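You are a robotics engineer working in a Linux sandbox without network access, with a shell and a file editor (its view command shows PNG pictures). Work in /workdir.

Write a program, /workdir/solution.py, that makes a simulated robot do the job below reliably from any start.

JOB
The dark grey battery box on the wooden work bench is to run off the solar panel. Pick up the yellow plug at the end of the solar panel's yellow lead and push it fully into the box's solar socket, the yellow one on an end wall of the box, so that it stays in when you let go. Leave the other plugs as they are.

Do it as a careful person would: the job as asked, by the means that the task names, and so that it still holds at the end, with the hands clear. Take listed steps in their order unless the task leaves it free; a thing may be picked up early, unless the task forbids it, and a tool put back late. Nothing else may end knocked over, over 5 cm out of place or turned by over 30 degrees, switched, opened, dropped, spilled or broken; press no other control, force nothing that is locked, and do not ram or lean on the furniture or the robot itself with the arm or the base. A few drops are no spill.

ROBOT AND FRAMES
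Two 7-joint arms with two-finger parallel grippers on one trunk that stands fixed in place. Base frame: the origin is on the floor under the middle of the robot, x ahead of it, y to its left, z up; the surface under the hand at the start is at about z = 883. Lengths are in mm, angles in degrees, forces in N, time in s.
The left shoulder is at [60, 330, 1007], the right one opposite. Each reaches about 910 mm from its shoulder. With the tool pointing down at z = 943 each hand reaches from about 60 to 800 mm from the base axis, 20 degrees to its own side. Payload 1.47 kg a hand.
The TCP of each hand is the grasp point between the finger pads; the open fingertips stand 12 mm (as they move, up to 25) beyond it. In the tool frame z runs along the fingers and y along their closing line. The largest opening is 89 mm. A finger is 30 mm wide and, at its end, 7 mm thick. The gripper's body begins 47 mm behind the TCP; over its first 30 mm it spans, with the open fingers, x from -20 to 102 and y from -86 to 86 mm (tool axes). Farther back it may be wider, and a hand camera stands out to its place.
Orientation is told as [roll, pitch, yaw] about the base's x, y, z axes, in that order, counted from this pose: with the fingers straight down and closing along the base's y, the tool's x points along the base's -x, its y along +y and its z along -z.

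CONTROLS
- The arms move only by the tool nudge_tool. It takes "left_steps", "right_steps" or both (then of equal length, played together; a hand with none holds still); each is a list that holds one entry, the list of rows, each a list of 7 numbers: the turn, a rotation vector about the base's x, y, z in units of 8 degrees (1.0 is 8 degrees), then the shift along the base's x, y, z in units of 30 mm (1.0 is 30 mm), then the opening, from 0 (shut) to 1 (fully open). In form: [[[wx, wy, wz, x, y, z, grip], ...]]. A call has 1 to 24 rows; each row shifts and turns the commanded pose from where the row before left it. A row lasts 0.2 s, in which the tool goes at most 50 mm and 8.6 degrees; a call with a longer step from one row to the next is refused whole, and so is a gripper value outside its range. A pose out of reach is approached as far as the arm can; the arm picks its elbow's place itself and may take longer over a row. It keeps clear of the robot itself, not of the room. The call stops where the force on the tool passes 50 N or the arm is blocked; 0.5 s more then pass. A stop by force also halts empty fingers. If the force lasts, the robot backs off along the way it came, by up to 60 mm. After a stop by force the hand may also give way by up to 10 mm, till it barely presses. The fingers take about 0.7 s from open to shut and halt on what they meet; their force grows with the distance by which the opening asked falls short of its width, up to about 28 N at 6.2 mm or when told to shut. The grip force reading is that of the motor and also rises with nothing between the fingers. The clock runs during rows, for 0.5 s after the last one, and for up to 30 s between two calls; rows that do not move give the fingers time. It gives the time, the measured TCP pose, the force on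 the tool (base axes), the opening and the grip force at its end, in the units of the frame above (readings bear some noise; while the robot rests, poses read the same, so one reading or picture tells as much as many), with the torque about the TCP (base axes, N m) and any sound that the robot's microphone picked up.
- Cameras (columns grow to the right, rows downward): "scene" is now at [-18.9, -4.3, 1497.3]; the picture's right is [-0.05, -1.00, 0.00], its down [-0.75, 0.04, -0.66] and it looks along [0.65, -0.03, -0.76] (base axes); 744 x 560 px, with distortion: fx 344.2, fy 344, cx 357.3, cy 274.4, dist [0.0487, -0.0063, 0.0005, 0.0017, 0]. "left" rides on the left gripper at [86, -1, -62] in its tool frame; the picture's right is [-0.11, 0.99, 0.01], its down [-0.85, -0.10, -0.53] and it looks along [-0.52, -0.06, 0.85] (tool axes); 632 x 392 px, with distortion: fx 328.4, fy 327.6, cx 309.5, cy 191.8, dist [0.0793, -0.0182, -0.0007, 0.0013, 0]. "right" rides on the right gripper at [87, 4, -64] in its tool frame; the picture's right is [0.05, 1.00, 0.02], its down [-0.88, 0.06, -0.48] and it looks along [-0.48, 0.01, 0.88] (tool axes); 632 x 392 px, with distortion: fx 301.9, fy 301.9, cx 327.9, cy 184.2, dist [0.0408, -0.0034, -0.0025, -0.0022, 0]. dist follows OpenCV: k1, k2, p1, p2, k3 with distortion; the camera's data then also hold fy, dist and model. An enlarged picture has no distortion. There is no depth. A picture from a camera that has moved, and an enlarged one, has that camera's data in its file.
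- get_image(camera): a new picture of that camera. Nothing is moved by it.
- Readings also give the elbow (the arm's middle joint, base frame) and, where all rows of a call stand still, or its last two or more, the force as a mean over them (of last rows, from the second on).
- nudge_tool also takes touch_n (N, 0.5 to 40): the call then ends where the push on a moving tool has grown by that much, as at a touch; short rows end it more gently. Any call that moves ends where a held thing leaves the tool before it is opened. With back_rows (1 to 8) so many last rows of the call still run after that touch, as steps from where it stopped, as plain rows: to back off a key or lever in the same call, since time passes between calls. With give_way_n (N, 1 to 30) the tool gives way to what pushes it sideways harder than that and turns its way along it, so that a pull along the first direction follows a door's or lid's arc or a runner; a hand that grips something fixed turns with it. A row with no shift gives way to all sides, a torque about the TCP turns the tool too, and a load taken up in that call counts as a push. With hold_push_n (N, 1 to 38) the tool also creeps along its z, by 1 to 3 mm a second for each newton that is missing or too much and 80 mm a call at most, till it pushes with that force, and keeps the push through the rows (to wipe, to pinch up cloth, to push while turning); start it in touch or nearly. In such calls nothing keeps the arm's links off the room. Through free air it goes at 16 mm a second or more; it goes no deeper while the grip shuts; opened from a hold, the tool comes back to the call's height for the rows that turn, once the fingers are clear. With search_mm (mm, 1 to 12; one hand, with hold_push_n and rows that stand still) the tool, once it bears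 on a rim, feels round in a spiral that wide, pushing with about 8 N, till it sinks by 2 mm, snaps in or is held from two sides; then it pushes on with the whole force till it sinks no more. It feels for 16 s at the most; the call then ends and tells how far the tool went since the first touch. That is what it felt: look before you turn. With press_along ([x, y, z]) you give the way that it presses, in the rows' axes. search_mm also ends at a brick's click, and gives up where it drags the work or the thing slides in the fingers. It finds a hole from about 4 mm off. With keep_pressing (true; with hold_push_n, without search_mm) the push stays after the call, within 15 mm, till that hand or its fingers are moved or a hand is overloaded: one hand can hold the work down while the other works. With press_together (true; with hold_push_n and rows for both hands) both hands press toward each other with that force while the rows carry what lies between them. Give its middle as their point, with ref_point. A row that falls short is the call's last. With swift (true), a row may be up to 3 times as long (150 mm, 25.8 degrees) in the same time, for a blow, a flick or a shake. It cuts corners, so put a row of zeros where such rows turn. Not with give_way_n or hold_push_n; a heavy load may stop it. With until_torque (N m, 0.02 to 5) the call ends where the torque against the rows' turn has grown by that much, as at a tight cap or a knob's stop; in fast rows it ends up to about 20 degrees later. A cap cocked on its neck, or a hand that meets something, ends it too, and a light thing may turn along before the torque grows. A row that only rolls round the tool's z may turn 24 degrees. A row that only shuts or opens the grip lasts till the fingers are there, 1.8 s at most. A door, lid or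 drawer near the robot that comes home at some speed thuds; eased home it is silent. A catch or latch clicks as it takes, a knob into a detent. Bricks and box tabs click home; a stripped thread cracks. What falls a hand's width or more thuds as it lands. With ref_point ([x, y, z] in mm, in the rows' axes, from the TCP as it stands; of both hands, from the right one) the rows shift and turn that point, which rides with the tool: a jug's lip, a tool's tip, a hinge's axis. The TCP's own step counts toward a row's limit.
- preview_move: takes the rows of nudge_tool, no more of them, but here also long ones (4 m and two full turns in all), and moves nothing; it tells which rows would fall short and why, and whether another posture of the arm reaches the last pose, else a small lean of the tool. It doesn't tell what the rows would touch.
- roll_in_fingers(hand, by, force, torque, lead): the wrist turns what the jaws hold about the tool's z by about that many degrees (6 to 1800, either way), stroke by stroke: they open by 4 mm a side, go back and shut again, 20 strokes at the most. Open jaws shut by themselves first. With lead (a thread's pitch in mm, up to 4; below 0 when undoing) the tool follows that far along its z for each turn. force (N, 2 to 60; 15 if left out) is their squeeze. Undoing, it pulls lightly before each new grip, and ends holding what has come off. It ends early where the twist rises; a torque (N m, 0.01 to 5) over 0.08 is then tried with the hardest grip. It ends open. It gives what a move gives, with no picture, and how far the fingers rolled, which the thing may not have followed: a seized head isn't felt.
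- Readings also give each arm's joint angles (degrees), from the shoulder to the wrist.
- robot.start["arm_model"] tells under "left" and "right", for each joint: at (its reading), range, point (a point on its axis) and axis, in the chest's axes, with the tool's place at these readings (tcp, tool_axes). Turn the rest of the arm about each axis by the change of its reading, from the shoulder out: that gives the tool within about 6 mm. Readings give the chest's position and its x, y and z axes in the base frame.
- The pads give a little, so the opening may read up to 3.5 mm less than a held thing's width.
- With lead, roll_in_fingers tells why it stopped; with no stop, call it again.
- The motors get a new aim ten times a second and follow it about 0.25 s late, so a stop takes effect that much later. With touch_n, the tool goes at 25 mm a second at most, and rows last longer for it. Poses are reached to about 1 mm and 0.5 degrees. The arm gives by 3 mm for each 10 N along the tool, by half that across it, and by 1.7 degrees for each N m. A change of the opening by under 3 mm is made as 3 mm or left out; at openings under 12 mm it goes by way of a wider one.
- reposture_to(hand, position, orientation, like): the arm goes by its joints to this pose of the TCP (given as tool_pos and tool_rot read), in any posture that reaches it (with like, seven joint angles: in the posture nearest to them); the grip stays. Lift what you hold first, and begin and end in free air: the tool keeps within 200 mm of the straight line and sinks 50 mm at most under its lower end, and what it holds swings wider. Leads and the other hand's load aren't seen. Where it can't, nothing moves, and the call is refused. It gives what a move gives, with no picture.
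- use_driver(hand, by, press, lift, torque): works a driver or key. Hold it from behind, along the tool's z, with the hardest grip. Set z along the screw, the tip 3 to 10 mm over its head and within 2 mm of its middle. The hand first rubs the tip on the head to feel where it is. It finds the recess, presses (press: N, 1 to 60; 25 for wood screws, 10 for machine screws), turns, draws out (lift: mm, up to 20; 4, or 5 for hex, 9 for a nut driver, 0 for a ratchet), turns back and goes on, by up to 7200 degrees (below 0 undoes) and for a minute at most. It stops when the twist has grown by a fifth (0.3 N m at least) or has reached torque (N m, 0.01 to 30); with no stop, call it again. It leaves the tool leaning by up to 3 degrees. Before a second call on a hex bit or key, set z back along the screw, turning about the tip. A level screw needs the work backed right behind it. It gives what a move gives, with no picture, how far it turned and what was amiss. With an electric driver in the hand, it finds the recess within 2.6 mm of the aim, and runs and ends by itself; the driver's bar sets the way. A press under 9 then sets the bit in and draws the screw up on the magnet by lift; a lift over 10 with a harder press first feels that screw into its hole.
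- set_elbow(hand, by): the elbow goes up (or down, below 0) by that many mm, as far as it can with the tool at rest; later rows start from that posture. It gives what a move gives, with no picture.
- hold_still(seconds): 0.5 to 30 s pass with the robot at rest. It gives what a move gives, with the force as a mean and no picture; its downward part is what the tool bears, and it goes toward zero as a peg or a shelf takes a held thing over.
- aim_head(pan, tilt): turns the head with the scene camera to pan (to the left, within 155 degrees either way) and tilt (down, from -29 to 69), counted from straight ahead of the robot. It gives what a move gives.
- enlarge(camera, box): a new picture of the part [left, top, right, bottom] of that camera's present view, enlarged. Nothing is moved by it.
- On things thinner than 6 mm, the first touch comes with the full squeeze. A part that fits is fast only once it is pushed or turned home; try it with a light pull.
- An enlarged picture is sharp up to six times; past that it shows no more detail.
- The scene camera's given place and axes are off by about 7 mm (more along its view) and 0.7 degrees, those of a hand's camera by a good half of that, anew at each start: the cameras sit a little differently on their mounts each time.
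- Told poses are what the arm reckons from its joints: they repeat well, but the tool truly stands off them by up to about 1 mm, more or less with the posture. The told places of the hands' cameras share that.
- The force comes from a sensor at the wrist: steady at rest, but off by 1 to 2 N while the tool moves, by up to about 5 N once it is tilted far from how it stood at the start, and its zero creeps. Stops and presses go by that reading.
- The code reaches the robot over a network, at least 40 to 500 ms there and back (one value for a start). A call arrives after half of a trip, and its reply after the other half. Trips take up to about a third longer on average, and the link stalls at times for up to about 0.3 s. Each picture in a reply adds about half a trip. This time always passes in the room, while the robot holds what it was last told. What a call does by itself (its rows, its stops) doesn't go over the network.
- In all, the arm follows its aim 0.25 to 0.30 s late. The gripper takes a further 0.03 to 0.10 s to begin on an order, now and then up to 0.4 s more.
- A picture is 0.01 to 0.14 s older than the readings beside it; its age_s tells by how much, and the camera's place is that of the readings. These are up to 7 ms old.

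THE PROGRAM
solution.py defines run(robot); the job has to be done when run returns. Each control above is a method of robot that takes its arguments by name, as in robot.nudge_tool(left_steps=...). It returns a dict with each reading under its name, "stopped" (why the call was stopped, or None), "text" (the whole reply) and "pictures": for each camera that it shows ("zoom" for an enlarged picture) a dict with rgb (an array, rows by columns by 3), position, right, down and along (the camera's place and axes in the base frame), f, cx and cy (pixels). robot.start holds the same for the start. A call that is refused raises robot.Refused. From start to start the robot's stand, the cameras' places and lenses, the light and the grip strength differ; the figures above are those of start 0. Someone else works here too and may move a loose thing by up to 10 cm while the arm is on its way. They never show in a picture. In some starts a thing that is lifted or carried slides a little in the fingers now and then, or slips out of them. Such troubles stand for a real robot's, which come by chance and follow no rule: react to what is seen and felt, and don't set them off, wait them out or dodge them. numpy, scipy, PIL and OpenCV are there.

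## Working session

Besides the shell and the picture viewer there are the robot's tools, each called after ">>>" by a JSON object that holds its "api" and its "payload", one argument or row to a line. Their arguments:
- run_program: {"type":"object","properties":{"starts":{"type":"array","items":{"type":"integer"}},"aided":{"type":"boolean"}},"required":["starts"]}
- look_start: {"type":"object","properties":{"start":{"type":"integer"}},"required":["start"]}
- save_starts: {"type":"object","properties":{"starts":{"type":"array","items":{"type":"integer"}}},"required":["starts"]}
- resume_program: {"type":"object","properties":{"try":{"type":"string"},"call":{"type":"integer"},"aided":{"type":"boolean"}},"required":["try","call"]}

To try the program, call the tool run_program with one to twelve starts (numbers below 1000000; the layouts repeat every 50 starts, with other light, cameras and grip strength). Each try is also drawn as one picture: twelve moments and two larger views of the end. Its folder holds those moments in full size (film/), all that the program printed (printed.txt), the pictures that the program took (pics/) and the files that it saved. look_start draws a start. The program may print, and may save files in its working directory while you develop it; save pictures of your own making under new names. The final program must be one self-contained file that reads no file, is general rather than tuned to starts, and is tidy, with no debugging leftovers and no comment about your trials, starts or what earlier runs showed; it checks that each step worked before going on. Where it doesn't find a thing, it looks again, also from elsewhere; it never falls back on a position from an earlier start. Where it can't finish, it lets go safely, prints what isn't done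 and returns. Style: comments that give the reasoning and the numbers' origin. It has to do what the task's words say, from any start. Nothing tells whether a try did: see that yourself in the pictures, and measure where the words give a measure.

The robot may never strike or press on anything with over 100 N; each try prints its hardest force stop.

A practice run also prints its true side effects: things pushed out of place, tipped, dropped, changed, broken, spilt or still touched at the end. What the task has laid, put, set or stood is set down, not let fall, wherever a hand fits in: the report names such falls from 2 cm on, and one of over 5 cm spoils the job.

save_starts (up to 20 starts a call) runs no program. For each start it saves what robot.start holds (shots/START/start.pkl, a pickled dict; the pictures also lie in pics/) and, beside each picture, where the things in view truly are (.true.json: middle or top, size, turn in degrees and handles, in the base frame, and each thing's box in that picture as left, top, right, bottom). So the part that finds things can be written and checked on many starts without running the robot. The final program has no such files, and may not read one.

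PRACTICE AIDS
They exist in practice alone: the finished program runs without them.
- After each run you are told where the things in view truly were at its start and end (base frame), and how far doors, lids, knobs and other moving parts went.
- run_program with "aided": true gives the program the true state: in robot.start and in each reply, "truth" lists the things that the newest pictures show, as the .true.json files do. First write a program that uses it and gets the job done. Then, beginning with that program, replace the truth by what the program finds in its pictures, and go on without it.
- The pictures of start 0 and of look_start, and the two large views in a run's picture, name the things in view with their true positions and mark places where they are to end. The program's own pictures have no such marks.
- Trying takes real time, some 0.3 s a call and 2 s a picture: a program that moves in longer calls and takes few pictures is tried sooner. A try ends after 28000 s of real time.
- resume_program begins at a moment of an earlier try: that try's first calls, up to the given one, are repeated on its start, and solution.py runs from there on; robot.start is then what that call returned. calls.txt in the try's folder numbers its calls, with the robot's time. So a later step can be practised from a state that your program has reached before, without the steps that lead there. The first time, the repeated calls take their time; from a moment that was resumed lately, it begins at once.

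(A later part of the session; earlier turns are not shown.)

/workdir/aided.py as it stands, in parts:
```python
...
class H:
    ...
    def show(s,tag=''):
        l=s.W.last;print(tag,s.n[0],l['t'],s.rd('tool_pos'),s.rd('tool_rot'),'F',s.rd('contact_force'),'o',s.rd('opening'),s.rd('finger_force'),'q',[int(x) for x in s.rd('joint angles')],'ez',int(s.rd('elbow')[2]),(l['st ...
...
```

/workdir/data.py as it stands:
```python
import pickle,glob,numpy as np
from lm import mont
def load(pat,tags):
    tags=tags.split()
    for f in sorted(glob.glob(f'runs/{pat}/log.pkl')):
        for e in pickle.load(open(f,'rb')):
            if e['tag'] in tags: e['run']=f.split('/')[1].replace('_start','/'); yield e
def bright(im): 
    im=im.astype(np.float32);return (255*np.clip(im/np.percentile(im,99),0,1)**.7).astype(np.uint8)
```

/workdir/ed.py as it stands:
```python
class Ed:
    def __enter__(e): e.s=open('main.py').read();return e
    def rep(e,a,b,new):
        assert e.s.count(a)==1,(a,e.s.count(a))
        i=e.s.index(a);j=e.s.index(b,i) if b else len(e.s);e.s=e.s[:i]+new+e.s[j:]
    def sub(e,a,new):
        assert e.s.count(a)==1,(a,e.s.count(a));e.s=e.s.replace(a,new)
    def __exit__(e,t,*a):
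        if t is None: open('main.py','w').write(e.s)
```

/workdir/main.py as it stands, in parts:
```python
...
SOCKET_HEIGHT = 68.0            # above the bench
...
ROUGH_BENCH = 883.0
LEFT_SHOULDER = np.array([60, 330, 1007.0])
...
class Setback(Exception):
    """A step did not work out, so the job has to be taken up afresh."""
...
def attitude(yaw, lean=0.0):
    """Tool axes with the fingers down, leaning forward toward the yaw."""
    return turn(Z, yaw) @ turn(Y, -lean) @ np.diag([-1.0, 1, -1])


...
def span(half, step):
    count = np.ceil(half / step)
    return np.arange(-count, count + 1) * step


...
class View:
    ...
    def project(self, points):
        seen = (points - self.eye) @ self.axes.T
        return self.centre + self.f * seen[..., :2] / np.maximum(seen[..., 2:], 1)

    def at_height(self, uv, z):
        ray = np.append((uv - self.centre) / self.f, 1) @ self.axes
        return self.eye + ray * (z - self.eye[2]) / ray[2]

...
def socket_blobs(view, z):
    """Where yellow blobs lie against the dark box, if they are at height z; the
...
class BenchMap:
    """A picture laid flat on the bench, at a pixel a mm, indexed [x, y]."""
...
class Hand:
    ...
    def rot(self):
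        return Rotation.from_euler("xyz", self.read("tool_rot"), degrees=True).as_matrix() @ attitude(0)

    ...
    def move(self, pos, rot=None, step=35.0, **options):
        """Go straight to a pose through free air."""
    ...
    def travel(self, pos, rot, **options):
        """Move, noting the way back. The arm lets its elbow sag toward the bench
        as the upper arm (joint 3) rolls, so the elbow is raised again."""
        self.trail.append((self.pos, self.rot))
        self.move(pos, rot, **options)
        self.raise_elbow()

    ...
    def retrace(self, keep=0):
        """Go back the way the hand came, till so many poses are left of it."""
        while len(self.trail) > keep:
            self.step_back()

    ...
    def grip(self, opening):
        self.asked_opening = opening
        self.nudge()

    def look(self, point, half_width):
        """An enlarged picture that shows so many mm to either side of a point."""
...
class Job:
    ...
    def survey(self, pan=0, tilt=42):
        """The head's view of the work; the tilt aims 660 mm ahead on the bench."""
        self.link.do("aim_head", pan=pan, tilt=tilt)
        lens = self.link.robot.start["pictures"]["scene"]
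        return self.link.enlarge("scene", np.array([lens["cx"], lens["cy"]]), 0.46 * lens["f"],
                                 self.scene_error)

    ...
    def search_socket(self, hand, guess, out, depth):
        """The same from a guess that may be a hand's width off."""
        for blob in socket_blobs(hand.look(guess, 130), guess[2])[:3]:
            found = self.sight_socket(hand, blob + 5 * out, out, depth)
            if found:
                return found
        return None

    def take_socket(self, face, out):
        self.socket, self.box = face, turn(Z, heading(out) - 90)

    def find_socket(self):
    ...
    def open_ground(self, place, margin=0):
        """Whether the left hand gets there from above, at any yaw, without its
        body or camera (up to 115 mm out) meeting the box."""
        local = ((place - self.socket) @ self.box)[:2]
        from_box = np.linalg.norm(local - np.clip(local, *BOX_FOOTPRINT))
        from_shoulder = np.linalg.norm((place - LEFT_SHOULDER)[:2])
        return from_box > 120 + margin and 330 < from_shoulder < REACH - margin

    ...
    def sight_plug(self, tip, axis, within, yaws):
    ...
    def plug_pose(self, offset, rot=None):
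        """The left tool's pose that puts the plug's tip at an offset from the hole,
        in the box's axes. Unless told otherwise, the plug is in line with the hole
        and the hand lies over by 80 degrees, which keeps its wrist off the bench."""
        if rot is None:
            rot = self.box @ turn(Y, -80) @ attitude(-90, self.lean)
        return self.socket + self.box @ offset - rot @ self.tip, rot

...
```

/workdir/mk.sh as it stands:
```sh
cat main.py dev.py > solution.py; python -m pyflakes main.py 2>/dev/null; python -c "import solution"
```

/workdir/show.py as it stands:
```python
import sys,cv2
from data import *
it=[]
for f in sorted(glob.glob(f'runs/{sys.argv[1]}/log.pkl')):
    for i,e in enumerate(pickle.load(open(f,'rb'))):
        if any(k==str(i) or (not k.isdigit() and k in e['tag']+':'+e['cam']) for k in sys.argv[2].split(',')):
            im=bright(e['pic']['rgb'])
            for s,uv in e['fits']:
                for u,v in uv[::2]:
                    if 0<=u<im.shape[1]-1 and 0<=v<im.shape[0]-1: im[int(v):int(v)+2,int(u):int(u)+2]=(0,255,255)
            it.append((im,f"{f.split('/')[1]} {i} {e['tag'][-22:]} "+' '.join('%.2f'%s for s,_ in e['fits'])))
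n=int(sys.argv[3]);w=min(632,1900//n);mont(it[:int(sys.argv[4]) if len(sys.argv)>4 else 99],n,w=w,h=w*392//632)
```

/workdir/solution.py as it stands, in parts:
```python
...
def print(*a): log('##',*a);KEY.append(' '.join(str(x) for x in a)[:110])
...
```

```bash
cd /workdir && grep -A1 "PIC.*sight_plug" runs/02[012]*/full.txt | grep " fit " | awk -F'moved' '{split($1,a,"/"); n=split($1,b," "); print a[2], b[3], $2}' | awk '{printf "%s; ", $0} NR%3==0{print ""}' | sed 's/ [0-9.]*s;/;/g; s/_start/:/g' | head -40
```

```text
020:10 0.96  [-3.7, 4.4, -0.9] yaw 1.7; 020:10 0.88  [0.4, 0.3, -0.4] yaw 0.3; 020:16 1.00  [4.0, 2.7, 0.7] yaw 2.5; 
020:16 0.87  [-0.8, -0.6, 1.1] yaw -0.3; 020:19 1.20  [1.5, -4.1, 0.5] yaw -5.4; 020:19 0.98  [7.4, -4.9, -0.4] yaw 2.4; 
020:19 0.91  [0.2, -0.3, 0.0] yaw -0.3; 020:19 0.99  [7.5, -5.0, -0.5] yaw 2.4; 020:19 0.90  [0.2, 0.0, -0.1] yaw -0.2; 
020:19 0.98  [7.4, -5.1, -0.1] yaw 2.3; 020:19 0.90  [0.0, 0.3, -0.2] yaw -0.2; 020:19 0.98  [7.0, -4.7, -0.1] yaw 2.4; 
020:19 0.85  [0.3, -0.4, 0.0] yaw -0.3; 020:19 1.00  [7.4, -5.0, -0.5] yaw 2.4; 020:19 0.87  [0.2, 0.1, -0.0] yaw -0.3; 
020:19 0.99  [7.3, -5.1, -0.2] yaw 2.3; 020:19 0.91  [0.1, 0.1, 0.1] yaw -0.3; 020:19 0.98  [7.5, -4.9, -0.2] yaw 2.3; 
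020:19 0.89  [-0.1, -0.1, -0.0] yaw -0.2; 020:19 0.97  [7.1, -4.7, 0.4] yaw 2.4; 020:19 0.87  [-0.0, -0.1, -0.0] yaw -0.1; 
020:19 0.97  [7.5, -5.0, -0.5] yaw 2.3; 020:19 0.88  [0.0, -0.1, 0.0] yaw -0.2; 020:19 0.98  [7.2, -5.0, -0.3] yaw 2.5; 
020:19 0.88  [0.3, 0.1, 0.0] yaw -0.6; 020:3 1.25  [-6.9, 1.6, 0.5] yaw 3.3; 020:3 0.83  [-5.9, -3.8, 5.4] yaw 4.8; 
020:3 0.80  [0.2, 0.3, 0.3] yaw -0.8; 020:5 0.96  [1.1, 2.5, -0.6] yaw 0.7; 020:5 0.91  [0.4, -0.2, -0.3] yaw -0.1; 
020:6 0.82  [9.4, -1.8, 0.2] yaw -1.9; 020:6 0.82  [0.0, -0.2, 0.0] yaw 0.2; 020:7 0.90  [3.4, -4.7, 4.7] yaw 6.3; 
020:7 0.84  [1.2, 1.6, -0.9] yaw -0.8; 020:9 0.98  [7.4, 4.7, -0.1] yaw -1.1; 020:9 0.87  [0.0, 0.4, -0.1] yaw -0.1; 
021:11 0.97  [9.8, -1.6, 0.2] yaw 0.2; 021:11 0.93  [-0.5, -0.6, -0.1] yaw -0.1; 021:12 1.09  [0.2, 1.0, 0.4] yaw -2.9; 
021:12 0.94  [-0.3, -0.4, 0.7] yaw -0.5; 021:12 1.13  [-0.4, -0.5, 0.5] yaw -3.9; 021:12 0.92  [-0.1, 0.0, 0.7] yaw 0.2; 
021:12 1.13  [-0.2, 2.5, 0.8] yaw 4.0; 021:12 0.93  [-0.4, 0.2, 0.7] yaw -0.2; 021:13 1.02  [7.6, -2.2, 0.3] yaw 0.5; 
021:13 0.94  [-0.7, -0.3, 0.3] yaw 0.3; 021:15 1.04  [6.5, -4.0, 0.2] yaw 0.6; 021:15 0.98  [0.0, -0.3, 0.3] yaw -0.1; 
021:15 1.06  [8.2, -1.9, 0.3] yaw 3.1; 021:15 0.92  [-0.3, -0.4, 0.4] yaw 0.1; 021:15 1.02  [10.3, -1.9, 0.6] yaw -2.3; 
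021:15 0.91  [0.3, -0.4, 0.4] yaw -0.2; 021:15 1.03  [8.4, -2.5, 0.7] yaw 0.8; 021:15 0.89  [0.2, -0.6, 0.3] yaw -0.3; 
021:19 1.21  [1.2, -4.5, 0.2] yaw -5.4; 021:19 1.04  [4.2, -6.3, -0.2] yaw 2.6; 021:19 0.89  [0.4, -0.4, -0.1] yaw -0.6; 
021:20 1.18  [-6.9, 1.7, -0.3] yaw -0.6; 021:20 0.97  [-4.8, -0.5, -0.3] yaw 2.3; 021:20 0.96  [-0.7, 0.5, -0.3] yaw 0.4; 
021:20 1.07  [-6.8, -0.2, -0.3] yaw 1.8; 021:20 0.94  [-1.0, 0.4, 0.6] yaw 0.3; 021:21 1.26  [-0.6, 2.2, -0.5] yaw -1.2; 
021:21 1.05  [1.8, -2.1, -0.7] yaw -2.5; 021:21 0.95  [-0.2, 0.3, -0.7] yaw 0.3; 021:25 0.94  [1.7, -0.6, -0.5] yaw 2.1; 
021:25 0.96  [-0.4, -0.6, -0.3] yaw -0.4; 021:25 1.10  [0.0, -0.2, -0.5] yaw 3.0; 021:25 1.01  [-0.7, 0.0, -0.4] yaw -0.3; 
022:17 1.08  [9.0, -3.8, 0.4] yaw -4.0; 022:17 1.05  [-0.2, -0.2, -0.8] yaw -0.3; 022:18 0.90  [1.9, 1.7, -1.3] yaw 0.5; 
022:18 0.88  [0.3, 0.6, -1.5] yaw -0.3; 022:22 0.94  [4.4, -3.4, -0.1] yaw 1.9; 022:22 0.76  [-0.0, -0.5, 0.2] yaw -0.2; 
022:23 1.03  [-3.4, -4.4, 0.7] yaw 4.1; 022:23 0.85  [-0.5, -0.2, 0.7] yaw -0.0; 022:24 1.07  [6.0, -1.1, 0.5] yaw -4.4; 
022:24 0.99  [-0.2, -0.3, 0.4] yaw -0.4; 022:26 1.00  [-1.0, -3.0, 0.2] yaw -2.1; 022:26 0.92  [-0.2, -0.7, 0.1] yaw 0.1; 
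022:27 1.06  [2.3, -6.5, -0.1] yaw -1.3; 022:27 0.96  [-0.3, -0.1, -0.0] yaw -0.2; 022:29 1.11  [0.8, -0.0, -0.0] yaw 2.7; 
022:29 0.97  [0.1, -0.1, 0.1] yaw -0.3; 
```

```bash
cd /workdir && cp main.py main_021.py && python - <<'E'
from ed import Ed
with Ed() as e:
    e.sub("(grey < np.percentile(grey, 70))), 15 * scale)", "(grey < np.percentile(grey, 90) / 2)), 15 * scale)")
    e.sub("""        self.scene_error = np.zeros(3)
        self.tip =""", """        self.scene_error = np.zeros(3)
        self.viewpoint = 0              # from which the plug is looked for
        self.tip =""")
    e.rep("    def find_socket(self):", "    def open_ground(", '''    def find_socket(self):
        """The head points out yellow blobs; the left hand goes to look at them."""
        for pan, tilt in ((0, 42), (-18, 38), (18, 38)):
            view = self.survey(pan, tilt)
            for blob in socket_blobs(view, ROUGH_BENCH + SOCKET_HEIGHT)[:3]:
                if np.linalg.norm(blob - LEFT_SHOULDER) > 1020:     # far out of reach
                    continue
                # From over the open bench, aslant, so that face and flank both show.
                for stand in ([-110, 130, 110], [-90, 90, 130]):
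                    self.left.travel(blob + stand, attitude(0, 25))
                    found = self.search_socket(self.left, blob, Y, 45)
                    self.left.retrace()
                    if found:
                        self.take_socket(*found)
                        self.calibrate_head(view)
                        return
        raise Setback("the yellow socket is not to be seen")

    def calibrate_head(self, view):
        """The errors of the head's camera put things 1 to 4 cm out of place. The
        socket, once it is measured from close by, tells by how much."""
        middle = self.socket - 5 * self.out
        for blob in socket_blobs(view, middle[2]):
            if np.linalg.norm(middle - blob) < 60:
                self.scene_error += middle - blob
                return

    # ---- picking the plug up

    def view_from_hand(self, stand):
        self.left.travel(self.socket + stand, attitude(5, 10))
        view = self.left.look(self.left.pos - 250 * Z, 400)
        self.left.retrace()
        return view

    def find_plug(self):
        """Look with the head, else with the left hand from high up. A viewpoint is
        kept until it shows no plug, or one that isn't there."""
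        viewpoints = [(self.survey, 0, 42), (self.survey, 14, 46), (self.view_from_hand, [-230, 150, 190]),
                      (self.survey, -12, 38), (self.view_from_hand, [-130, 70, 190])]
        for _ in viewpoints:
            look, *aim = viewpoints[self.viewpoint % len(viewpoints)]
            view = look(*aim)
            bench = BenchMap(view, self.bench)
            found = bench.find_plug(view.at_height(view.project(self.socket), bench.z))
            if found:
                return (bench, *found)
            self.viewpoint += 1
        raise Setback("the yellow plug is not to be seen")

''')
    e.sub("""            raise Setback("the plug is no longer where it was seen")""", """            self.viewpoint += 1
            raise Setback("the plug is no longer where it was seen")""")
    e.sub("""            raise Setback("the lead is no longer where it was seen")""", """            self.viewpoint += 1
            raise Setback("the lead is no longer where it was seen")""")
    e.sub("""            raise Setback("neither the plug nor its lead can be got at")""", """            self.viewpoint += 1
            raise Setback("neither the plug nor its lead can be got at")""")
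    e.sub("tip, axis = self.sight_plug(tip, axis, 14, span(12, 3))", "tip, axis = self.sight_plug(tip, axis, 18, span(12, 3))")
    e.sub("tip, true_axis = self.sight_plug(tip, axis, 14, span(12, 3))", "tip, true_axis = self.sight_plug(tip, axis, 18, span(12, 3))")
    e.sub("""    print("Not done: the yellow plug is not home in the solar socket.")""",
"""    print("Not checked: the yellow plug is in the solar socket, but may not be home." if job.in_socket else
          "Not done: the yellow plug is not in the solar socket.")""")
E
cat > hack.py <<'E'

# ======== dev fault injection: drop the plug in front of the socket, once
_ta=Job.take_aim;ONCE=[1]
def ta(s):
    if ONCE:
        ONCE.pop();s.left.move(*s.plug_pose([0,12,0]),step=12);s.left.grip(30);s.left.move(s.left.pos-20*s.left.rot[:,2]);s.left.grip(0)
    return _ta(s)
Job.take_aim=ta
E
sh mk.sh; cat hack.py >> solution.py
```

```text
(no output)
```

>>> {"api": "run_program", "payload": {
  "starts": [28,17,22,27],
  "aided": true
}}

```text
start 28: the program ran to its end; ended at 466 s after 252 calls; force stops 0; side effects: none; picture: runs/023_start28/film.png
truly, at the start (base frame, mm): solar panel plug middle [528.0, 68.0, 886.0], turned -79.0 degrees; battery box solar socket middle [815.0, -94.0, 948.0], turned 6.0 degrees; solar panel lead middle [607.0, 148.0, 883.0]; work light plug middle [579.0, -71.0, 886.0], turned 163.0 degrees; modem plug middle [534.0, -183.0, 886.0], turned -32.0 degrees
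truly, at the end (base frame, mm): solar panel plug middle [813.0, -74.0, 948.0], turned -173.0 degrees; battery box solar socket middle [815.0, -94.0, 948.0], turned 6.0 degrees; solar panel lead middle [656.0, 22.0, 892.0]; work light lead middle [700.0, 18.0, 883.0]; red charger plug middle [646.0, -84.0, 886.0], turned -143.0 degrees; work light plug middle [551.0, -89.0, 886.0], turned 150.0 degrees; red charger lead middle [794.0, -51.0, 883.0]; modem plug middle [535.0, -183.0, 886.0], turned -32.0 degrees; battery box middle [791.0, -237.0, 953.0], turned -84.0 degrees; battery box switch middle [730.0, -268.0, 983.0], turned to -13.0 degrees (shut -13.0, open 13.0); battery box lid middle [792.0, -233.0, 1038.0], turned to -0.0 degrees (shut 0.0, open 112.0); battery box handle middle [814.0, -230.0, 1051.0], turned to -0.0 degrees (shut 0.0, open 90.0); solar panel middle [786.0, 272.0, 889.0], turned -93.0 degrees; work light switch middle [922.0, 32.0, 908.0], turned to -13.0 degrees (shut -13.0, open 13.0); work light middle [937.0, 34.0, 970.0], turned -84.0 degrees; fan plug middle [622.0, -306.0, 886.0], turned -167.0 degrees
truly, parts that move: battery box switch turns from -13 (shut) to 13 (open) degrees: -13 at the start, -13 to -13 on the way, -13 at the end; work light switch turns from -13 (shut) to 13 (open) degrees: -13 at the start, -13 to -13 on the way, -13 at the end; test lamp switch turns from -13 (shut) to 13 (open) degrees: -13 at the start, -13 to -13 on the way, -13 at the end; battery box lid turns from 0 (shut) to 112 (open) degrees: -0 at the start, -0 to -0 on the way, -0 at the end; battery box handle turns from 0 (shut) to 90 (open) degrees: -0 at the start, -0 to -0 on the way, -0 at the end; battery box latch turns from 0 (shut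) to 80 (open) degrees: -0 at the start, -0 to -0 on the way, -0 at the end
Laying the plug where it can be picked up.
Laying the plug where it can be picked up.
Setback: the plug is no longer where it was seen.
Laying the plug where it can be picked up.
Setback: the plug is no longer where it was seen.
Laying the plug where it can be picked up.
Setback: neither the plug nor its lead can be got at.
Laying the plug where it can be picked up.
Laying the plug where it can be picked up.
Laying the plug where it can be picked up.
Setback: stopped in row 3 (left hand): the held thing left the tool; the commanded pose is now the measured on
gap -0.1
gap -0.1
Done: the yellow plug is home in the solar socket.

start 17: the program ran to its end; ended at 339 s after 194 calls; force stops 0; side effects: none; picture: runs/023_start17/film.png
truly, at the start (base frame, mm): solar panel plug middle [480.0, 121.0, 882.0], turned -94.0 degrees; battery box solar socket middle [761.0, -65.0, 944.0], turned 3.0 degrees; solar panel lead middle [560.0, 178.0, 879.0]; modem plug middle [482.0, -184.0, 882.0], turned -23.0 degrees; work light plug middle [490.0, -87.0, 882.0], turned 165.0 degrees; red charger plug middle [559.0, -40.0, 882.0], turned -139.0 degrees; battery box switch middle [666.0, -235.0, 979.0], turned to -13.0 degrees (shut -13.0, open 13.0); water glass middle [525.0, 444.0, 926.0], turned -107.0 degrees; battery box lid middle [730.0, -203.0, 1034.0], turned to -0.0 degrees (shut 0.0, open 112.0); work light lead middle [648.0, 23.0, 879.0]; battery box handle middle [752.0, -201.0, 1047.0], turned to -0.0 degrees (shut 0.0, open 90.0)
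truly, at the end (base frame, mm): solar panel plug middle [761.0, -49.0, 944.0], turned -176.0 degrees; battery box solar socket middle [761.0, -68.0, 944.0], turned 3.0 degrees; solar panel lead middle [650.0, 80.0, 888.0]; red charger plug middle [559.0, -40.0, 882.0], turned -139.0 degrees; work light lead middle [647.0, 24.0, 879.0]; work light plug middle [490.0, -87.0, 882.0], turned 166.0 degrees; red charger lead middle [725.0, -35.0, 879.0]; modem plug middle [482.0, -184.0, 882.0], turned -23.0 degrees; battery box middle [729.0, -209.0, 949.0], turned -87.0 degrees; battery box switch middle [666.0, -238.0, 979.0], turned to -13.0 degrees (shut -13.0, open 13.0); battery box lid middle [731.0, -206.0, 1034.0], turned to -0.0 degrees (shut 0.0, open 112.0); battery box handle middle [753.0, -204.0, 1047.0], turned to -0.0 degrees (shut 0.0, open 90.0); work light switch middle [875.0, 55.0, 904.0], turned to -13.0 degrees (shut -13.0, open 13.0); work light middle [889.0, 56.0, 966.0], turned -87.0 degrees; solar panel middle [777.0, 311.0, 885.0], turned -87.0 degrees; fan plug middle [612.0, -331.0, 882.0], turned -134.0 degrees
truly, parts that move: battery box switch turns from -13 (shut) to 13 (open) degrees: -13 at the start, -13 to -13 on the way, -13 at the end; battery box lid turns from 0 (shut) to 112 (open) degrees: -0 at the start, -0 to -0 on the way, -0 at the end; battery box handle turns from 0 (shut) to 90 (open) degrees: -0 at the start, -0 to -0 on the way, -0 at the end; test lamp switch turns from -13 (shut) to 13 (open) degrees: -13 at the start, -13 to -13 on the way, -13 at the end; work light switch turns from -13 (shut) to 13 (open) degrees: -13 at the start, -13 to -13 on the way, -13 at the end; battery box latch turns from 0 (shut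) to 80 (open) degrees: -0 at the start, -0 to -0 on the way, -0 at the end
Setback: the plug has slipped out.
Laying the plug where it can be picked up.
Laying the plug where it can be picked up.
Laying the plug where it can be picked up.
Laying the plug where it can be picked up.
gap -0.0
gap -0.0
Done: the yellow plug is home in the solar socket.

start 22: the program ran to its end; ended at 889 s after 482 calls; force stops 0; side effects: none; picture: runs/023_start22/film.png
truly, at the start (base frame, mm): solar panel plug middle [542.0, 105.0, 880.0], turned -43.0 degrees; battery box solar socket middle [757.0, -102.0, 942.0], turned -5.0 degrees; modem plug middle [470.0, -155.0, 880.0], turned -60.0 degrees; red charger plug middle [545.0, -123.0, 880.0], turned 129.0 degrees; battery box switch middle [640.0, -258.0, 977.0], turned to -13.0 degrees (shut -13.0, open 13.0); work light plug middle [552.0, -74.0, 880.0], turned -145.0 degrees; solar panel lead middle [597.0, 159.0, 877.0]; fan plug middle [565.0, -253.0, 881.0], turned -136.0 degrees; battery box lid middle [708.0, -235.0, 1032.0], turned to -0.0 degrees (shut 0.0, open 112.0); battery box handle middle [730.0, -236.0, 1045.0], turned to -0.0 degrees (shut 0.0, open 90.0); modem lead middle [457.0, -420.0, 877.0]; battery box middle [706.0, -238.0, 947.0], turned -95.0 degrees; work light lead middle [659.0, 21.0, 877.0]; fan lead middle [618.0, -326.0, 877.0]; water glass middle [611.0, 421.0, 924.0], turned -79.0 degrees
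truly, at the end (base frame, mm): solar panel plug middle [638.0, 107.0, 881.0], turned -59.0 degrees; battery box solar socket middle [755.0, -100.0, 942.0], turned -5.0 degrees; modem lead middle [457.0, -420.0, 877.0]; water glass middle [611.0, 421.0, 924.0], turned -79.0 degrees; battery box switch middle [640.0, -256.0, 977.0], turned to -13.0 degrees (shut -13.0, open 13.0); modem plug middle [470.0, -155.0, 880.0], turned -60.0 degrees; fan plug middle [565.0, -253.0, 881.0], turned -136.0 degrees; solar panel lead middle [578.0, 69.0, 880.0]; battery box lid middle [708.0, -233.0, 1032.0], turned to -0.0 degrees (shut 0.0, open 112.0); fan lead middle [618.0, -326.0, 877.0]; red charger plug middle [545.0, -123.0, 880.0], turned 129.0 degrees; battery box handle middle [730.0, -234.0, 1045.0], turned to -0.0 degrees (shut 0.0, open 90.0)
truly, parts that move: battery box switch turns from -13 (shut) to 13 (open) degrees: -13 at the start, -13 to -13 on the way, -13 at the end; battery box lid turns from 0 (shut) to 112 (open) degrees: -0 at the start, -0 to -0 on the way, -0 at the end; battery box handle turns from 0 (shut) to 90 (open) degrees: -0 at the start, -0 to -0 on the way, -0 at the end; battery box latch turns from 0 (shut) to 80 (open) degrees: -0 at the start, -0 to -0 on the way, -0 at the end; work light switch turns from -13 (shut) to 13 (open) degrees: -13 at the start, -13 to -13 on the way, -13 at the end; test lamp switch turns from -13 (shut) to 13 (open) degrees: -13 at the start, -13 to -13 on the way, -13 at the end
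Setback: the plug does not come to lie free.
Laying the plug where it can be picked up.
Laying the plug where it can be picked up.
Laying the plug where it can be picked up.
Laying the plug where it can be picked up.
Setback: neither the plug nor its lead can be got at.
Laying the plug where it can be picked up.
Setback: neither the plug nor its lead can be got at.
Laying the plug where it can be picked up.
Laying the plug where it can be picked up.
Setback: the fingers did not get a proper hold.
Laying the plug where it can be picked up.
Setback: the box is no longer where it was seen.
Not done: the yellow plug is not in the solar socket.

start 27: the program ran to its end; ended at 418 s after 254 calls; force stops 0; side effects: none; picture: runs/023_start27/film.png
truly, at the start (base frame, mm): solar panel plug middle [526.0, 29.0, 888.0], turned -69.0 degrees; battery box solar socket middle [781.0, -176.0, 950.0], turned -1.0 degrees; modem plug middle [516.0, -263.0, 888.0], turned -1.0 degrees; work light plug middle [548.0, -158.0, 888.0], turned 160.0 degrees; red charger plug middle [604.0, -157.0, 888.0], turned 175.0 degrees; solar panel lead middle [576.0, 61.0, 885.0]; fan plug middle [570.0, -381.0, 888.0], turned 155.0 degrees; battery box switch middle [674.0, -339.0, 985.0], turned to -13.0 degrees (shut -13.0, open 13.0); water glass middle [609.0, 334.0, 932.0], turned -96.0 degrees; battery box lid middle [741.0, -311.0, 1040.0], turned to -0.0 degrees (shut 0.0, open 112.0)
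truly, at the end (base frame, mm): solar panel plug middle [782.0, -156.0, 950.0], turned -178.0 degrees; battery box solar socket middle [781.0, -176.0, 950.0], turned -1.0 degrees; solar panel lead middle [655.0, -3.0, 898.0]; work light lead middle [678.0, -52.0, 885.0]; red charger plug middle [604.0, -157.0, 888.0], turned 175.0 degrees; work light plug middle [547.0, -158.0, 888.0], turned 160.0 degrees; red charger lead middle [786.0, -133.0, 885.0]; modem plug middle [516.0, -263.0, 888.0], turned -1.0 degrees; battery box middle [739.0, -314.0, 955.0], turned -91.0 degrees; battery box switch middle [674.0, -339.0, 985.0], turned to -13.0 degrees (shut -13.0, open 13.0); battery box lid middle [741.0, -311.0, 1040.0], turned to -0.0 degrees (shut 0.0, open 112.0); battery box handle middle [763.0, -310.0, 1053.0], turned to -0.0 degrees (shut 0.0, open 90.0); work light switch middle [902.0, -64.0, 910.0], turned to -13.0 degrees (shut -13.0, open 13.0); solar panel middle [788.0, 193.0, 891.0], turned -102.0 degrees; work light middle [917.0, -64.0, 972.0], turned -91.0 degrees; fan plug middle [570.0, -381.0, 888.0], turned 155.0 degrees
truly, parts that move: battery box switch turns from -13 (shut) to 13 (open) degrees: -13 at the start, -13 to -13 on the way, -13 at the end; battery box lid turns from 0 (shut) to 112 (open) degrees: -0 at the start, -0 to -0 on the way, -0 at the end; battery box handle turns from 0 (shut) to 90 (open) degrees: -0 at the start, -0 to -0 on the way, -0 at the end; work light switch turns from -13 (shut) to 13 (open) degrees: -13 at the start, -13 to -13 on the way, -13 at the end; test lamp switch turns from -13 (shut) to 13 (open) degrees: -13 at the start, -13 to -13 on the way, -13 at the end; test lamp head turns from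 0 (shut) to 75 (open) degrees: -0 at the start, -0 to -0 on the way, -0 at the end
Laying the plug where it can be picked up.
Laying the plug where it can be picked up.
Laying the plug where it can be picked up.
Setback: neither the plug nor its lead can be got at.
Laying the plug where it can be picked up.
Setback: the fingers did not get a proper hold.
Laying the plug where it can be picked up.
Laying the plug where it can be picked up.
Laying the plug where it can be picked up.
Setback: the fingers did not get a proper hold.
Laying the plug where it can be picked up.
gap -0.0
gap 0.1
Done: the yellow plug is home in the solar socket.
```

```bash
cd /workdir && for s in 22 28; do echo == $s; grep -E "^##|survey scene|free_spot|view_from_hand left" runs/023_start$s/full.txt | sed -E 's/inhand.*//; s/pick_up\/find_plug\///; s/Laying.*/LAY/' | cut -c1-110 | grep -v LAY; done; python show.py '023_start22' find_plug 4 12
```

```text
== 22
   PIC 2 find_socket/survey scene | plug [542.0, 105.0, 880.0] hd 47.0 tilt 90 
   PIC 5 survey scene | plug [542.0, 105.0, 880.0] hd 47.0 tilt 90 
## Setback: stopped in row 6 (left hand): the held thing left the tool; the commanded pose is now the measured
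   PIC 9 survey scene | plug [589.0, 72.0, 880.0] hd 39.0 tilt 90 
## Setback: stopped in row 4 (left hand): the held thing left the tool; the commanded pose is now the measured
   PIC 13 survey scene | plug [588.0, 81.0, 880.0] hd 50.0 tilt 90 
## Setback: stopped in row 4 (left hand): the held thing left the tool; the commanded pose is now the measured
   PIC 19 survey scene | plug [598.0, 100.0, 880.0] hd 59.0 tilt 90 
## Setback: the plug has slipped out.
   PIC 25 survey scene | plug [808.0, -37.0, 880.0] hd -27.0 tilt 93 
  == free_spot ([617.7, 116.3, 879.6], 61.5)
   PIC 27 survey scene | plug [627.0, 29.0, 880.0] hd 8.0 tilt 90 
  == free_spot ([615.6, 98.2, 879.6], 14.9)
   PIC 29 survey scene | plug [622.0, 34.0, 880.0] hd 10.0 tilt 91 
  == free_spot ([626.1, 98.3, 879.6], 15.2)
   PIC 31 survey scene | plug [630.0, 37.0, 880.0] hd 0.0 tilt 87 
  == free_spot ([623.6, 95.3, 879.6], 16.4)
   PIC 33 survey scene | plug [626.0, 36.0, 880.0] hd -6.0 tilt 87 
  == free_spot ([623.0, 100.9, 879.6], 16.9)
## Setback: the plug does not come to lie free.
   PIC 35 survey scene | plug [620.0, 34.0, 880.0] hd -10.0 tilt 87 
  == free_spot ([614.0, 90.0, 879.6], 11.1)
   PIC 37 survey scene | plug [617.0, 33.0, 880.0] hd -11.0 tilt 87 
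  == free_spot ([627.3, 99.8, 879.6], 15.4)
   PIC 39 survey scene | plug [628.0, 36.0, 880.0] hd -7.0 tilt 87 
  == free_spot ([620.9, 98.2, 879.6], 18.1)
   PIC 41 survey scene | plug [618.0, 34.0, 880.0] hd -10.0 tilt 87 
  == free_spot ([623.8, 103.7, 879.6], 11.1)
   PIC 43 survey scene | plug [625.0, 37.0, 881.0] hd -1.0 tilt 86 
  == free_spot ([621.2, 98.7, 879.6], 19.6)
## Setback: the plug does not come to lie free.
   PIC 45 survey scene | plug [613.0, 32.0, 880.0] hd -14.0 tilt 87 
  == free_spot ([617.8, 91.8, 879.6], 3.9)
   PIC 47 survey scene | plug [621.0, 34.0, 880.0] hd -12.0 tilt 87 
  == free_spot ([627.6, 106.7, 879.6], 11.5)
   PIC 49 survey scene | plug [625.0, 37.0, 881.0] hd -3.0 tilt 86 
  == free_spot ([621.3, 96.0, 879.6], 22.4)
   PIC 51 survey scene | plug [612.0, 32.0, 880.0] hd -14.0 tilt 87 
## Setback: neither the plug nor its lead can be got at.
   PIC 52 survey scene | plug [612.0, 32.0, 880.0] hd -14.0 tilt 87 
## Setback: neither the plug nor its lead can be got at.
   PIC 53 view_from_hand left | plug [612.0, 32.0, 880.0] hd -14.0 tilt 87 
  == free_spot ([629.6, 98.3, 879.6], 49.9)
   PIC 55 view_from_hand left | plug [612.0, 45.0, 882.0] hd 108.0 tilt 89 
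  == free_spot ([628.2, 103.8, 879.6], 90.8)
## Setback: the fingers did not get a proper hold.
   PIC 57 view_from_hand left | plug [612.0, 45.0, 882.0] hd 108.0 tilt 89 
  == free_spot ([628.1, 101.8, 879.6], 57.6)
   PIC 59 view_from_hand left | plug [637.0, 105.0, 881.0] hd 24.0 tilt 85 
## Setback: the box is no longer where it was seen.
## Not done: the yellow plug is not in the solar socket.
== 28
   PIC 2 find_socket/survey scene | plug [528.0, 68.0, 886.0] hd 11.0 tilt 90 
   PIC 5 survey scene | plug [528.0, 68.0, 886.0] hd 11.0 tilt 90 
## Setback: the plug has slipped out.
   PIC 9 survey scene | plug [832.0, -22.0, 886.0] hd -30.0 tilt 89 
  == free_spot ([634.7, 125.1, 885.7], 55.4)
   PIC 11 survey scene | plug [646.0, 36.0, 886.0] hd 181.0 tilt 90 
  == free_spot ([377.7, 24.0, 885.7], -133.9)
## Setback: the plug is no longer where it was seen.
   PIC 13 survey scene | plug [646.0, 36.0, 886.0] hd 181.0 tilt 90 
  == free_spot ([379.7, 23.0, 885.7], -133.8)
## Setback: the plug is no longer where it was seen.
   PIC 15 view_from_hand left | plug [646.0, 36.0, 886.0] hd 181.0 tilt 90 
## Setback: neither the plug nor its lead can be got at.
   PIC 16 survey scene | plug [646.0, 36.0, 886.0] hd 181.0 tilt 90 
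  == free_spot ([433.5, -17.9, 885.7], -130.0)
   PIC 18 survey scene | plug [580.0, -7.0, 887.0] hd 30.0 tilt 86 
  == free_spot ([411.3, -114.0, 885.7], -111.6)
   PIC 20 survey scene | plug [507.0, -193.0, 885.0] hd 30.0 tilt 90 
  == free_spot ([443.6, -148.6, 885.7], -6.3)
   PIC 22 survey scene | plug [453.0, -144.0, 886.0] hd -6.0 tilt 90 
## Setback: stopped in row 3 (left hand): the held thing left the tool; the commanded pose is now the measured
   PIC 26 survey scene | plug [454.0, -143.0, 886.0] hd 1.0 tilt 91 
## Done: the yellow plug is home in the solar socket.
```

View /workdir/pics/a.png

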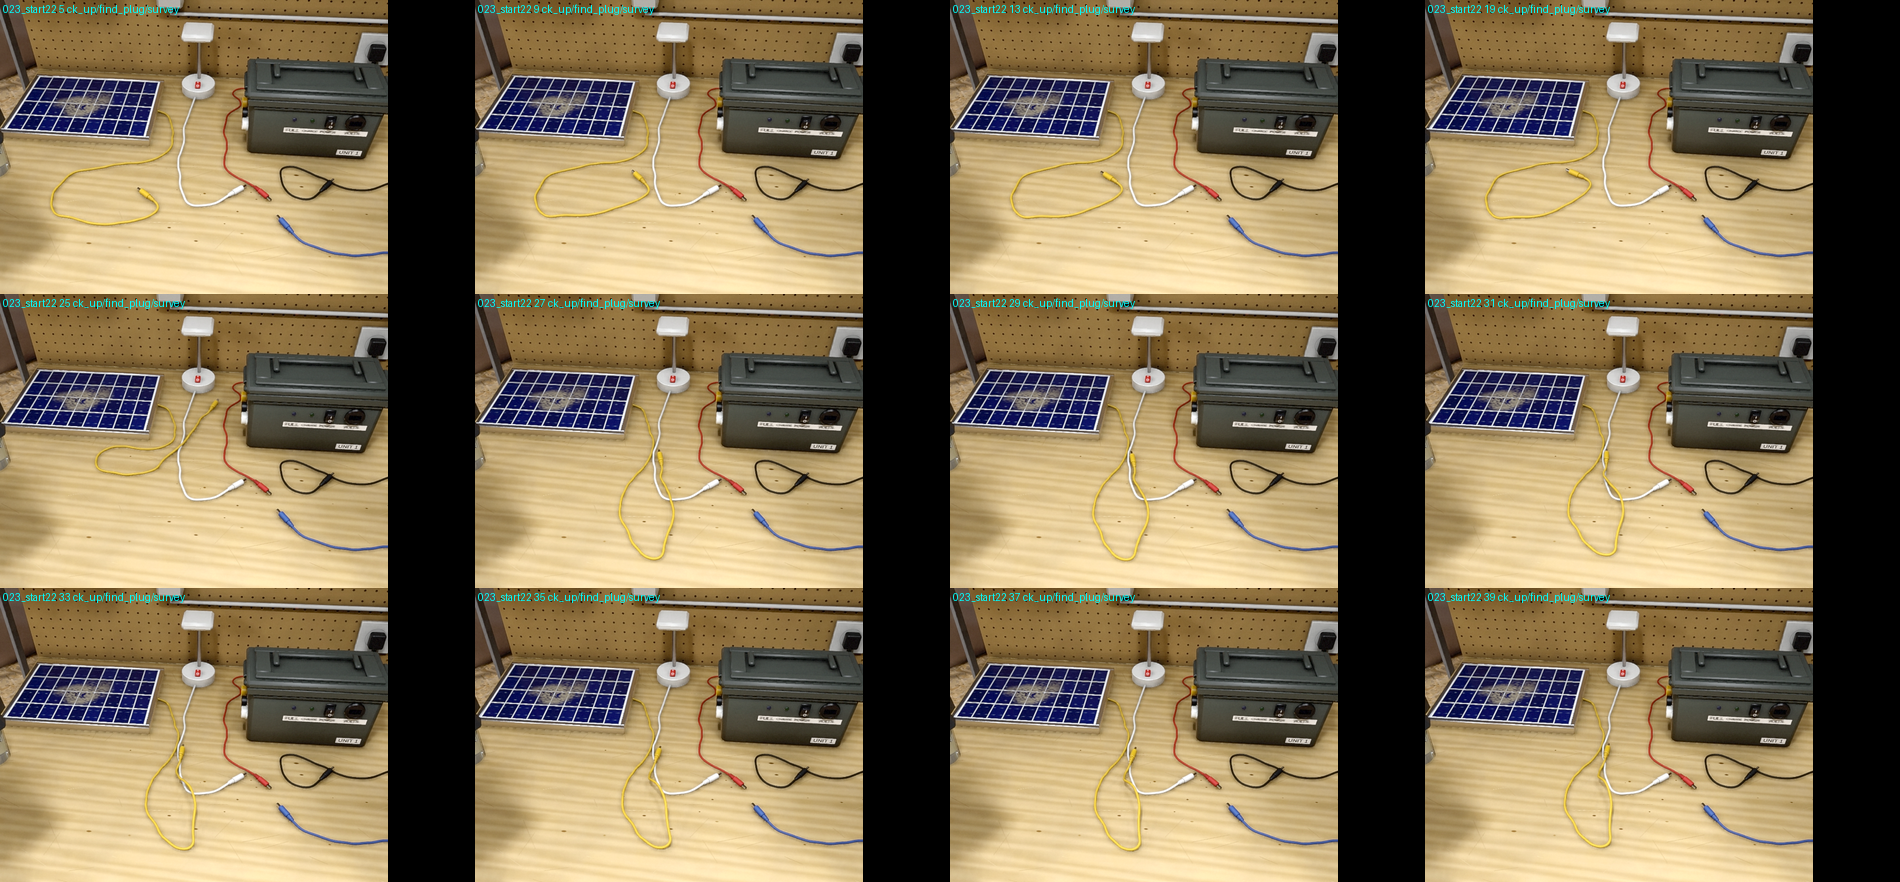

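```bash
cd /workdir && grep -A1 -E "PIC.*hold_box" runs/023_start22/full.txt | cut -c1-110 | grep -v '^--'; python show.py '02[23]_start22' hold_box 4 12; grep -B3 -A2 "held thing" runs/023_start22/full.txt | grep -E "carry|hold_box" | cut -c1-200
```

```text
   PIC 8 hold_box/sight_socket right | plug [543.0, 104.0, 880.0] hd 48.0 tilt 90 inhand [-5.2, -0.8, 20.7] re
     fit 0.69 [764.0, -98.6, 915.1] moved [5.4, -1.2, -27.0] yaw -1.4 0.8s
   PIC 12 hold_box/sight_socket right | plug [589.0, 72.0, 880.0] hd 39.0 tilt 90 inhand [-6.2, 0.4, 20.9] rel
     fit 0.70 [766.6, -99.9, 903.4] moved [2.6, -1.4, -38.7] yaw -0.4 0.9s
   PIC 16 hold_box/sight_socket right | plug [589.0, 81.0, 880.0] hd 50.0 tilt 90 inhand [-5.2, -0.5, 20.8] re
     fit 0.42 [765.4, -95.9, 947.1] moved [-1.2, 4.0, 5.0] yaw -5.6 0.8s
   PIC 17 hold_box/search_socket right | plug [589.0, 81.0, 880.0] hd 50.0 tilt 90 inhand [-5.2, -0.5, 20.8] r
   PIC 18 hold_box/search_socket/sight_socket right | plug [589.0, 81.0, 880.0] hd 50.0 tilt 90 inhand [-5.2, 
     fit 0.74 [770.0, -101.6, 884.6] moved [13.1, -7.9, -57.6] yaw 0.4 0.9s
   PIC 22 hold_box/sight_socket right | plug [599.0, 100.0, 880.0] hd 60.0 tilt 90 inhand [-5.4, -0.7, 20.8] r
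     fit 0.42 [773.4, -97.5, 951.5] moved [3.3, 4.2, 9.3] yaw -13.6 0.9s
   PIC 23 hold_box/search_socket right | plug [599.0, 100.0, 880.0] hd 60.0 tilt 90 inhand [-5.4, -0.7, 20.8] 
   PIC 24 hold_box/search_socket/sight_socket right | plug [599.0, 100.0, 880.0] hd 60.0 tilt 90 inhand [-5.4,
     fit 0.80 [775.3, -105.5, 854.4] moved [18.0, -11.8, -87.7] yaw 3.5 0.9s
   PIC 62 hold_box/sight_socket right | plug [637.0, 104.0, 881.0] hd 23.0 tilt 85 inhand [-4.7, 0.1, 19.6] re
     fit 0.49 [777.1, -109.5, 945.7] moved [1.9, -4.0, 3.6] yaw 0.4 0.8s
   PIC 63 hold_box/search_socket right | plug [637.0, 104.0, 881.0] hd 23.0 tilt 85 inhand [-4.7, 0.1, 19.6] r
   PIC 64 hold_box/search_socket/sight_socket right | plug [637.0, 104.0, 881.0] hd 22.0 tilt 85 inhand [-4.7,
     fit 0.52 [743.2, -91.3, 961.6] moved [-12.8, -0.1, 19.5] yaw -0.3 0.8s
   PIC 65 hold_box/search_socket/sight_socket right | plug [637.0, 104.0, 881.0] hd 22.0 tilt 85 inhand [-4.7,
     fit 0.48 [736.3, -91.2, 959.6] moved [-5.2, -9.1, 17.5] yaw -0.3 0.8s
   PIC 66 hold_box/search_socket/sight_socket right | plug [637.0, 104.0, 881.0] hd 22.0 tilt 85 inhand [-4.7,
     fit 0.25 [814.7, -271.0, 958.6] moved [-21.7, 10.2, 16.5] yaw 60.9 0.5s
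29 hold_box/feel r 52.5 [757.1, -124.1, 1071.4] [37.6, 27.0, -110.6] F [-2.4, 0.7, 1.5] o 0.0 22.7 q [16, 21, 1, 92, -14, 22, -32] stopped in row 8 (right hand): the force on the tool changed by as mu
30 hold_box r 54.5 [755.9, -123.9, 1069.5] [40.5, 28.1, -109.6] F [-4.2, -5.0, 26.8] o 0.0 22.7 q [17, 20, -1, 95, -17, 17, -29]  
31 carry/step_back/move l 56.1 [533.4, 102.1, 971.0] [0.0, -4.8, 45.1] F [0.4, -0.2, 0.1] o 10.8 28.3 q [28, 9, -1, 105, -4, 64, -105]  
32 carry/travel/move l 57.9 [580.5, 40.4, 991.3] [-0.1, -32.6, 21.9] F [-0.4, -0.1, 0.8] o 0.0 22.7 q [37, 12, 0, 105, -36, 50, -99] stopped in row 6 (left hand): the held thing left the tool; the com
52 hold_box/travel/move r 98.8 [759.1, -125.4, 1085.5] [37.8, 27.3, -110.6] F [-2.9, 0.2, -1.0] o 0.0 23.1 q [14, 20, 2, 90, -14, 23, -32]  
53 hold_box/feel r 101.1 [758.7, -125.1, 1071.5] [38.0, 27.3, -110.5] F [-2.7, 0.8, 1.1] o 0.0 22.6 q [15, 21, 2, 92, -14, 21, -31] stopped in row 8 (right hand): the force on the tool changed by as m
54 hold_box r 103.2 [757.7, -124.9, 1069.4] [40.8, 27.9, -109.4] F [-6.7, -5.4, 27.0] o 0.0 22.4 q [16, 21, 0, 94, -18, 17, -28]  
55 carry/step_back/move l 105.2 [577.5, 71.0, 972.8] [0.0, -4.8, 37.7] F [0.0, -0.2, 0.2] o 0.0 22.3 q [28, 19, 0, 91, -4, 67, -112] stopped in row 4 (left hand): the held thing left the tool; the com
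77 hold_box/travel/move r 145.7 [763.6, -126.4, 1086.2] [37.6, 27.4, -110.6] F [-3.4, 0.6, 0.2] o 0.0 22.9 q [14, 21, 2, 89, -12, 24, -34]  
78 hold_box/feel r 148.0 [763.2, -126.6, 1071.7] [38.1, 27.5, -110.4] F [-3.2, 0.5, 0.9] o 0.0 22.7 q [15, 22, 1, 91, -13, 21, -32] stopped in row 8 (right hand): the force on the tool changed by as m
79 hold_box r 149.9 [762.1, -126.6, 1069.8] [40.5, 28.4, -109.6] F [-4.7, -5.0, 26.7] o 0.0 22.0 q [16, 21, 0, 94, -16, 17, -29]  
80 carry/step_back/move l 151.6 [579.0, 80.4, 972.3] [-0.1, -5.2, 45.1] F [-0.2, -0.3, 0.3] o 0.0 22.2 q [25, 19, 2, 91, -6, 67, -104] stopped in row 4 (left hand): the held thing left the tool; the c
```

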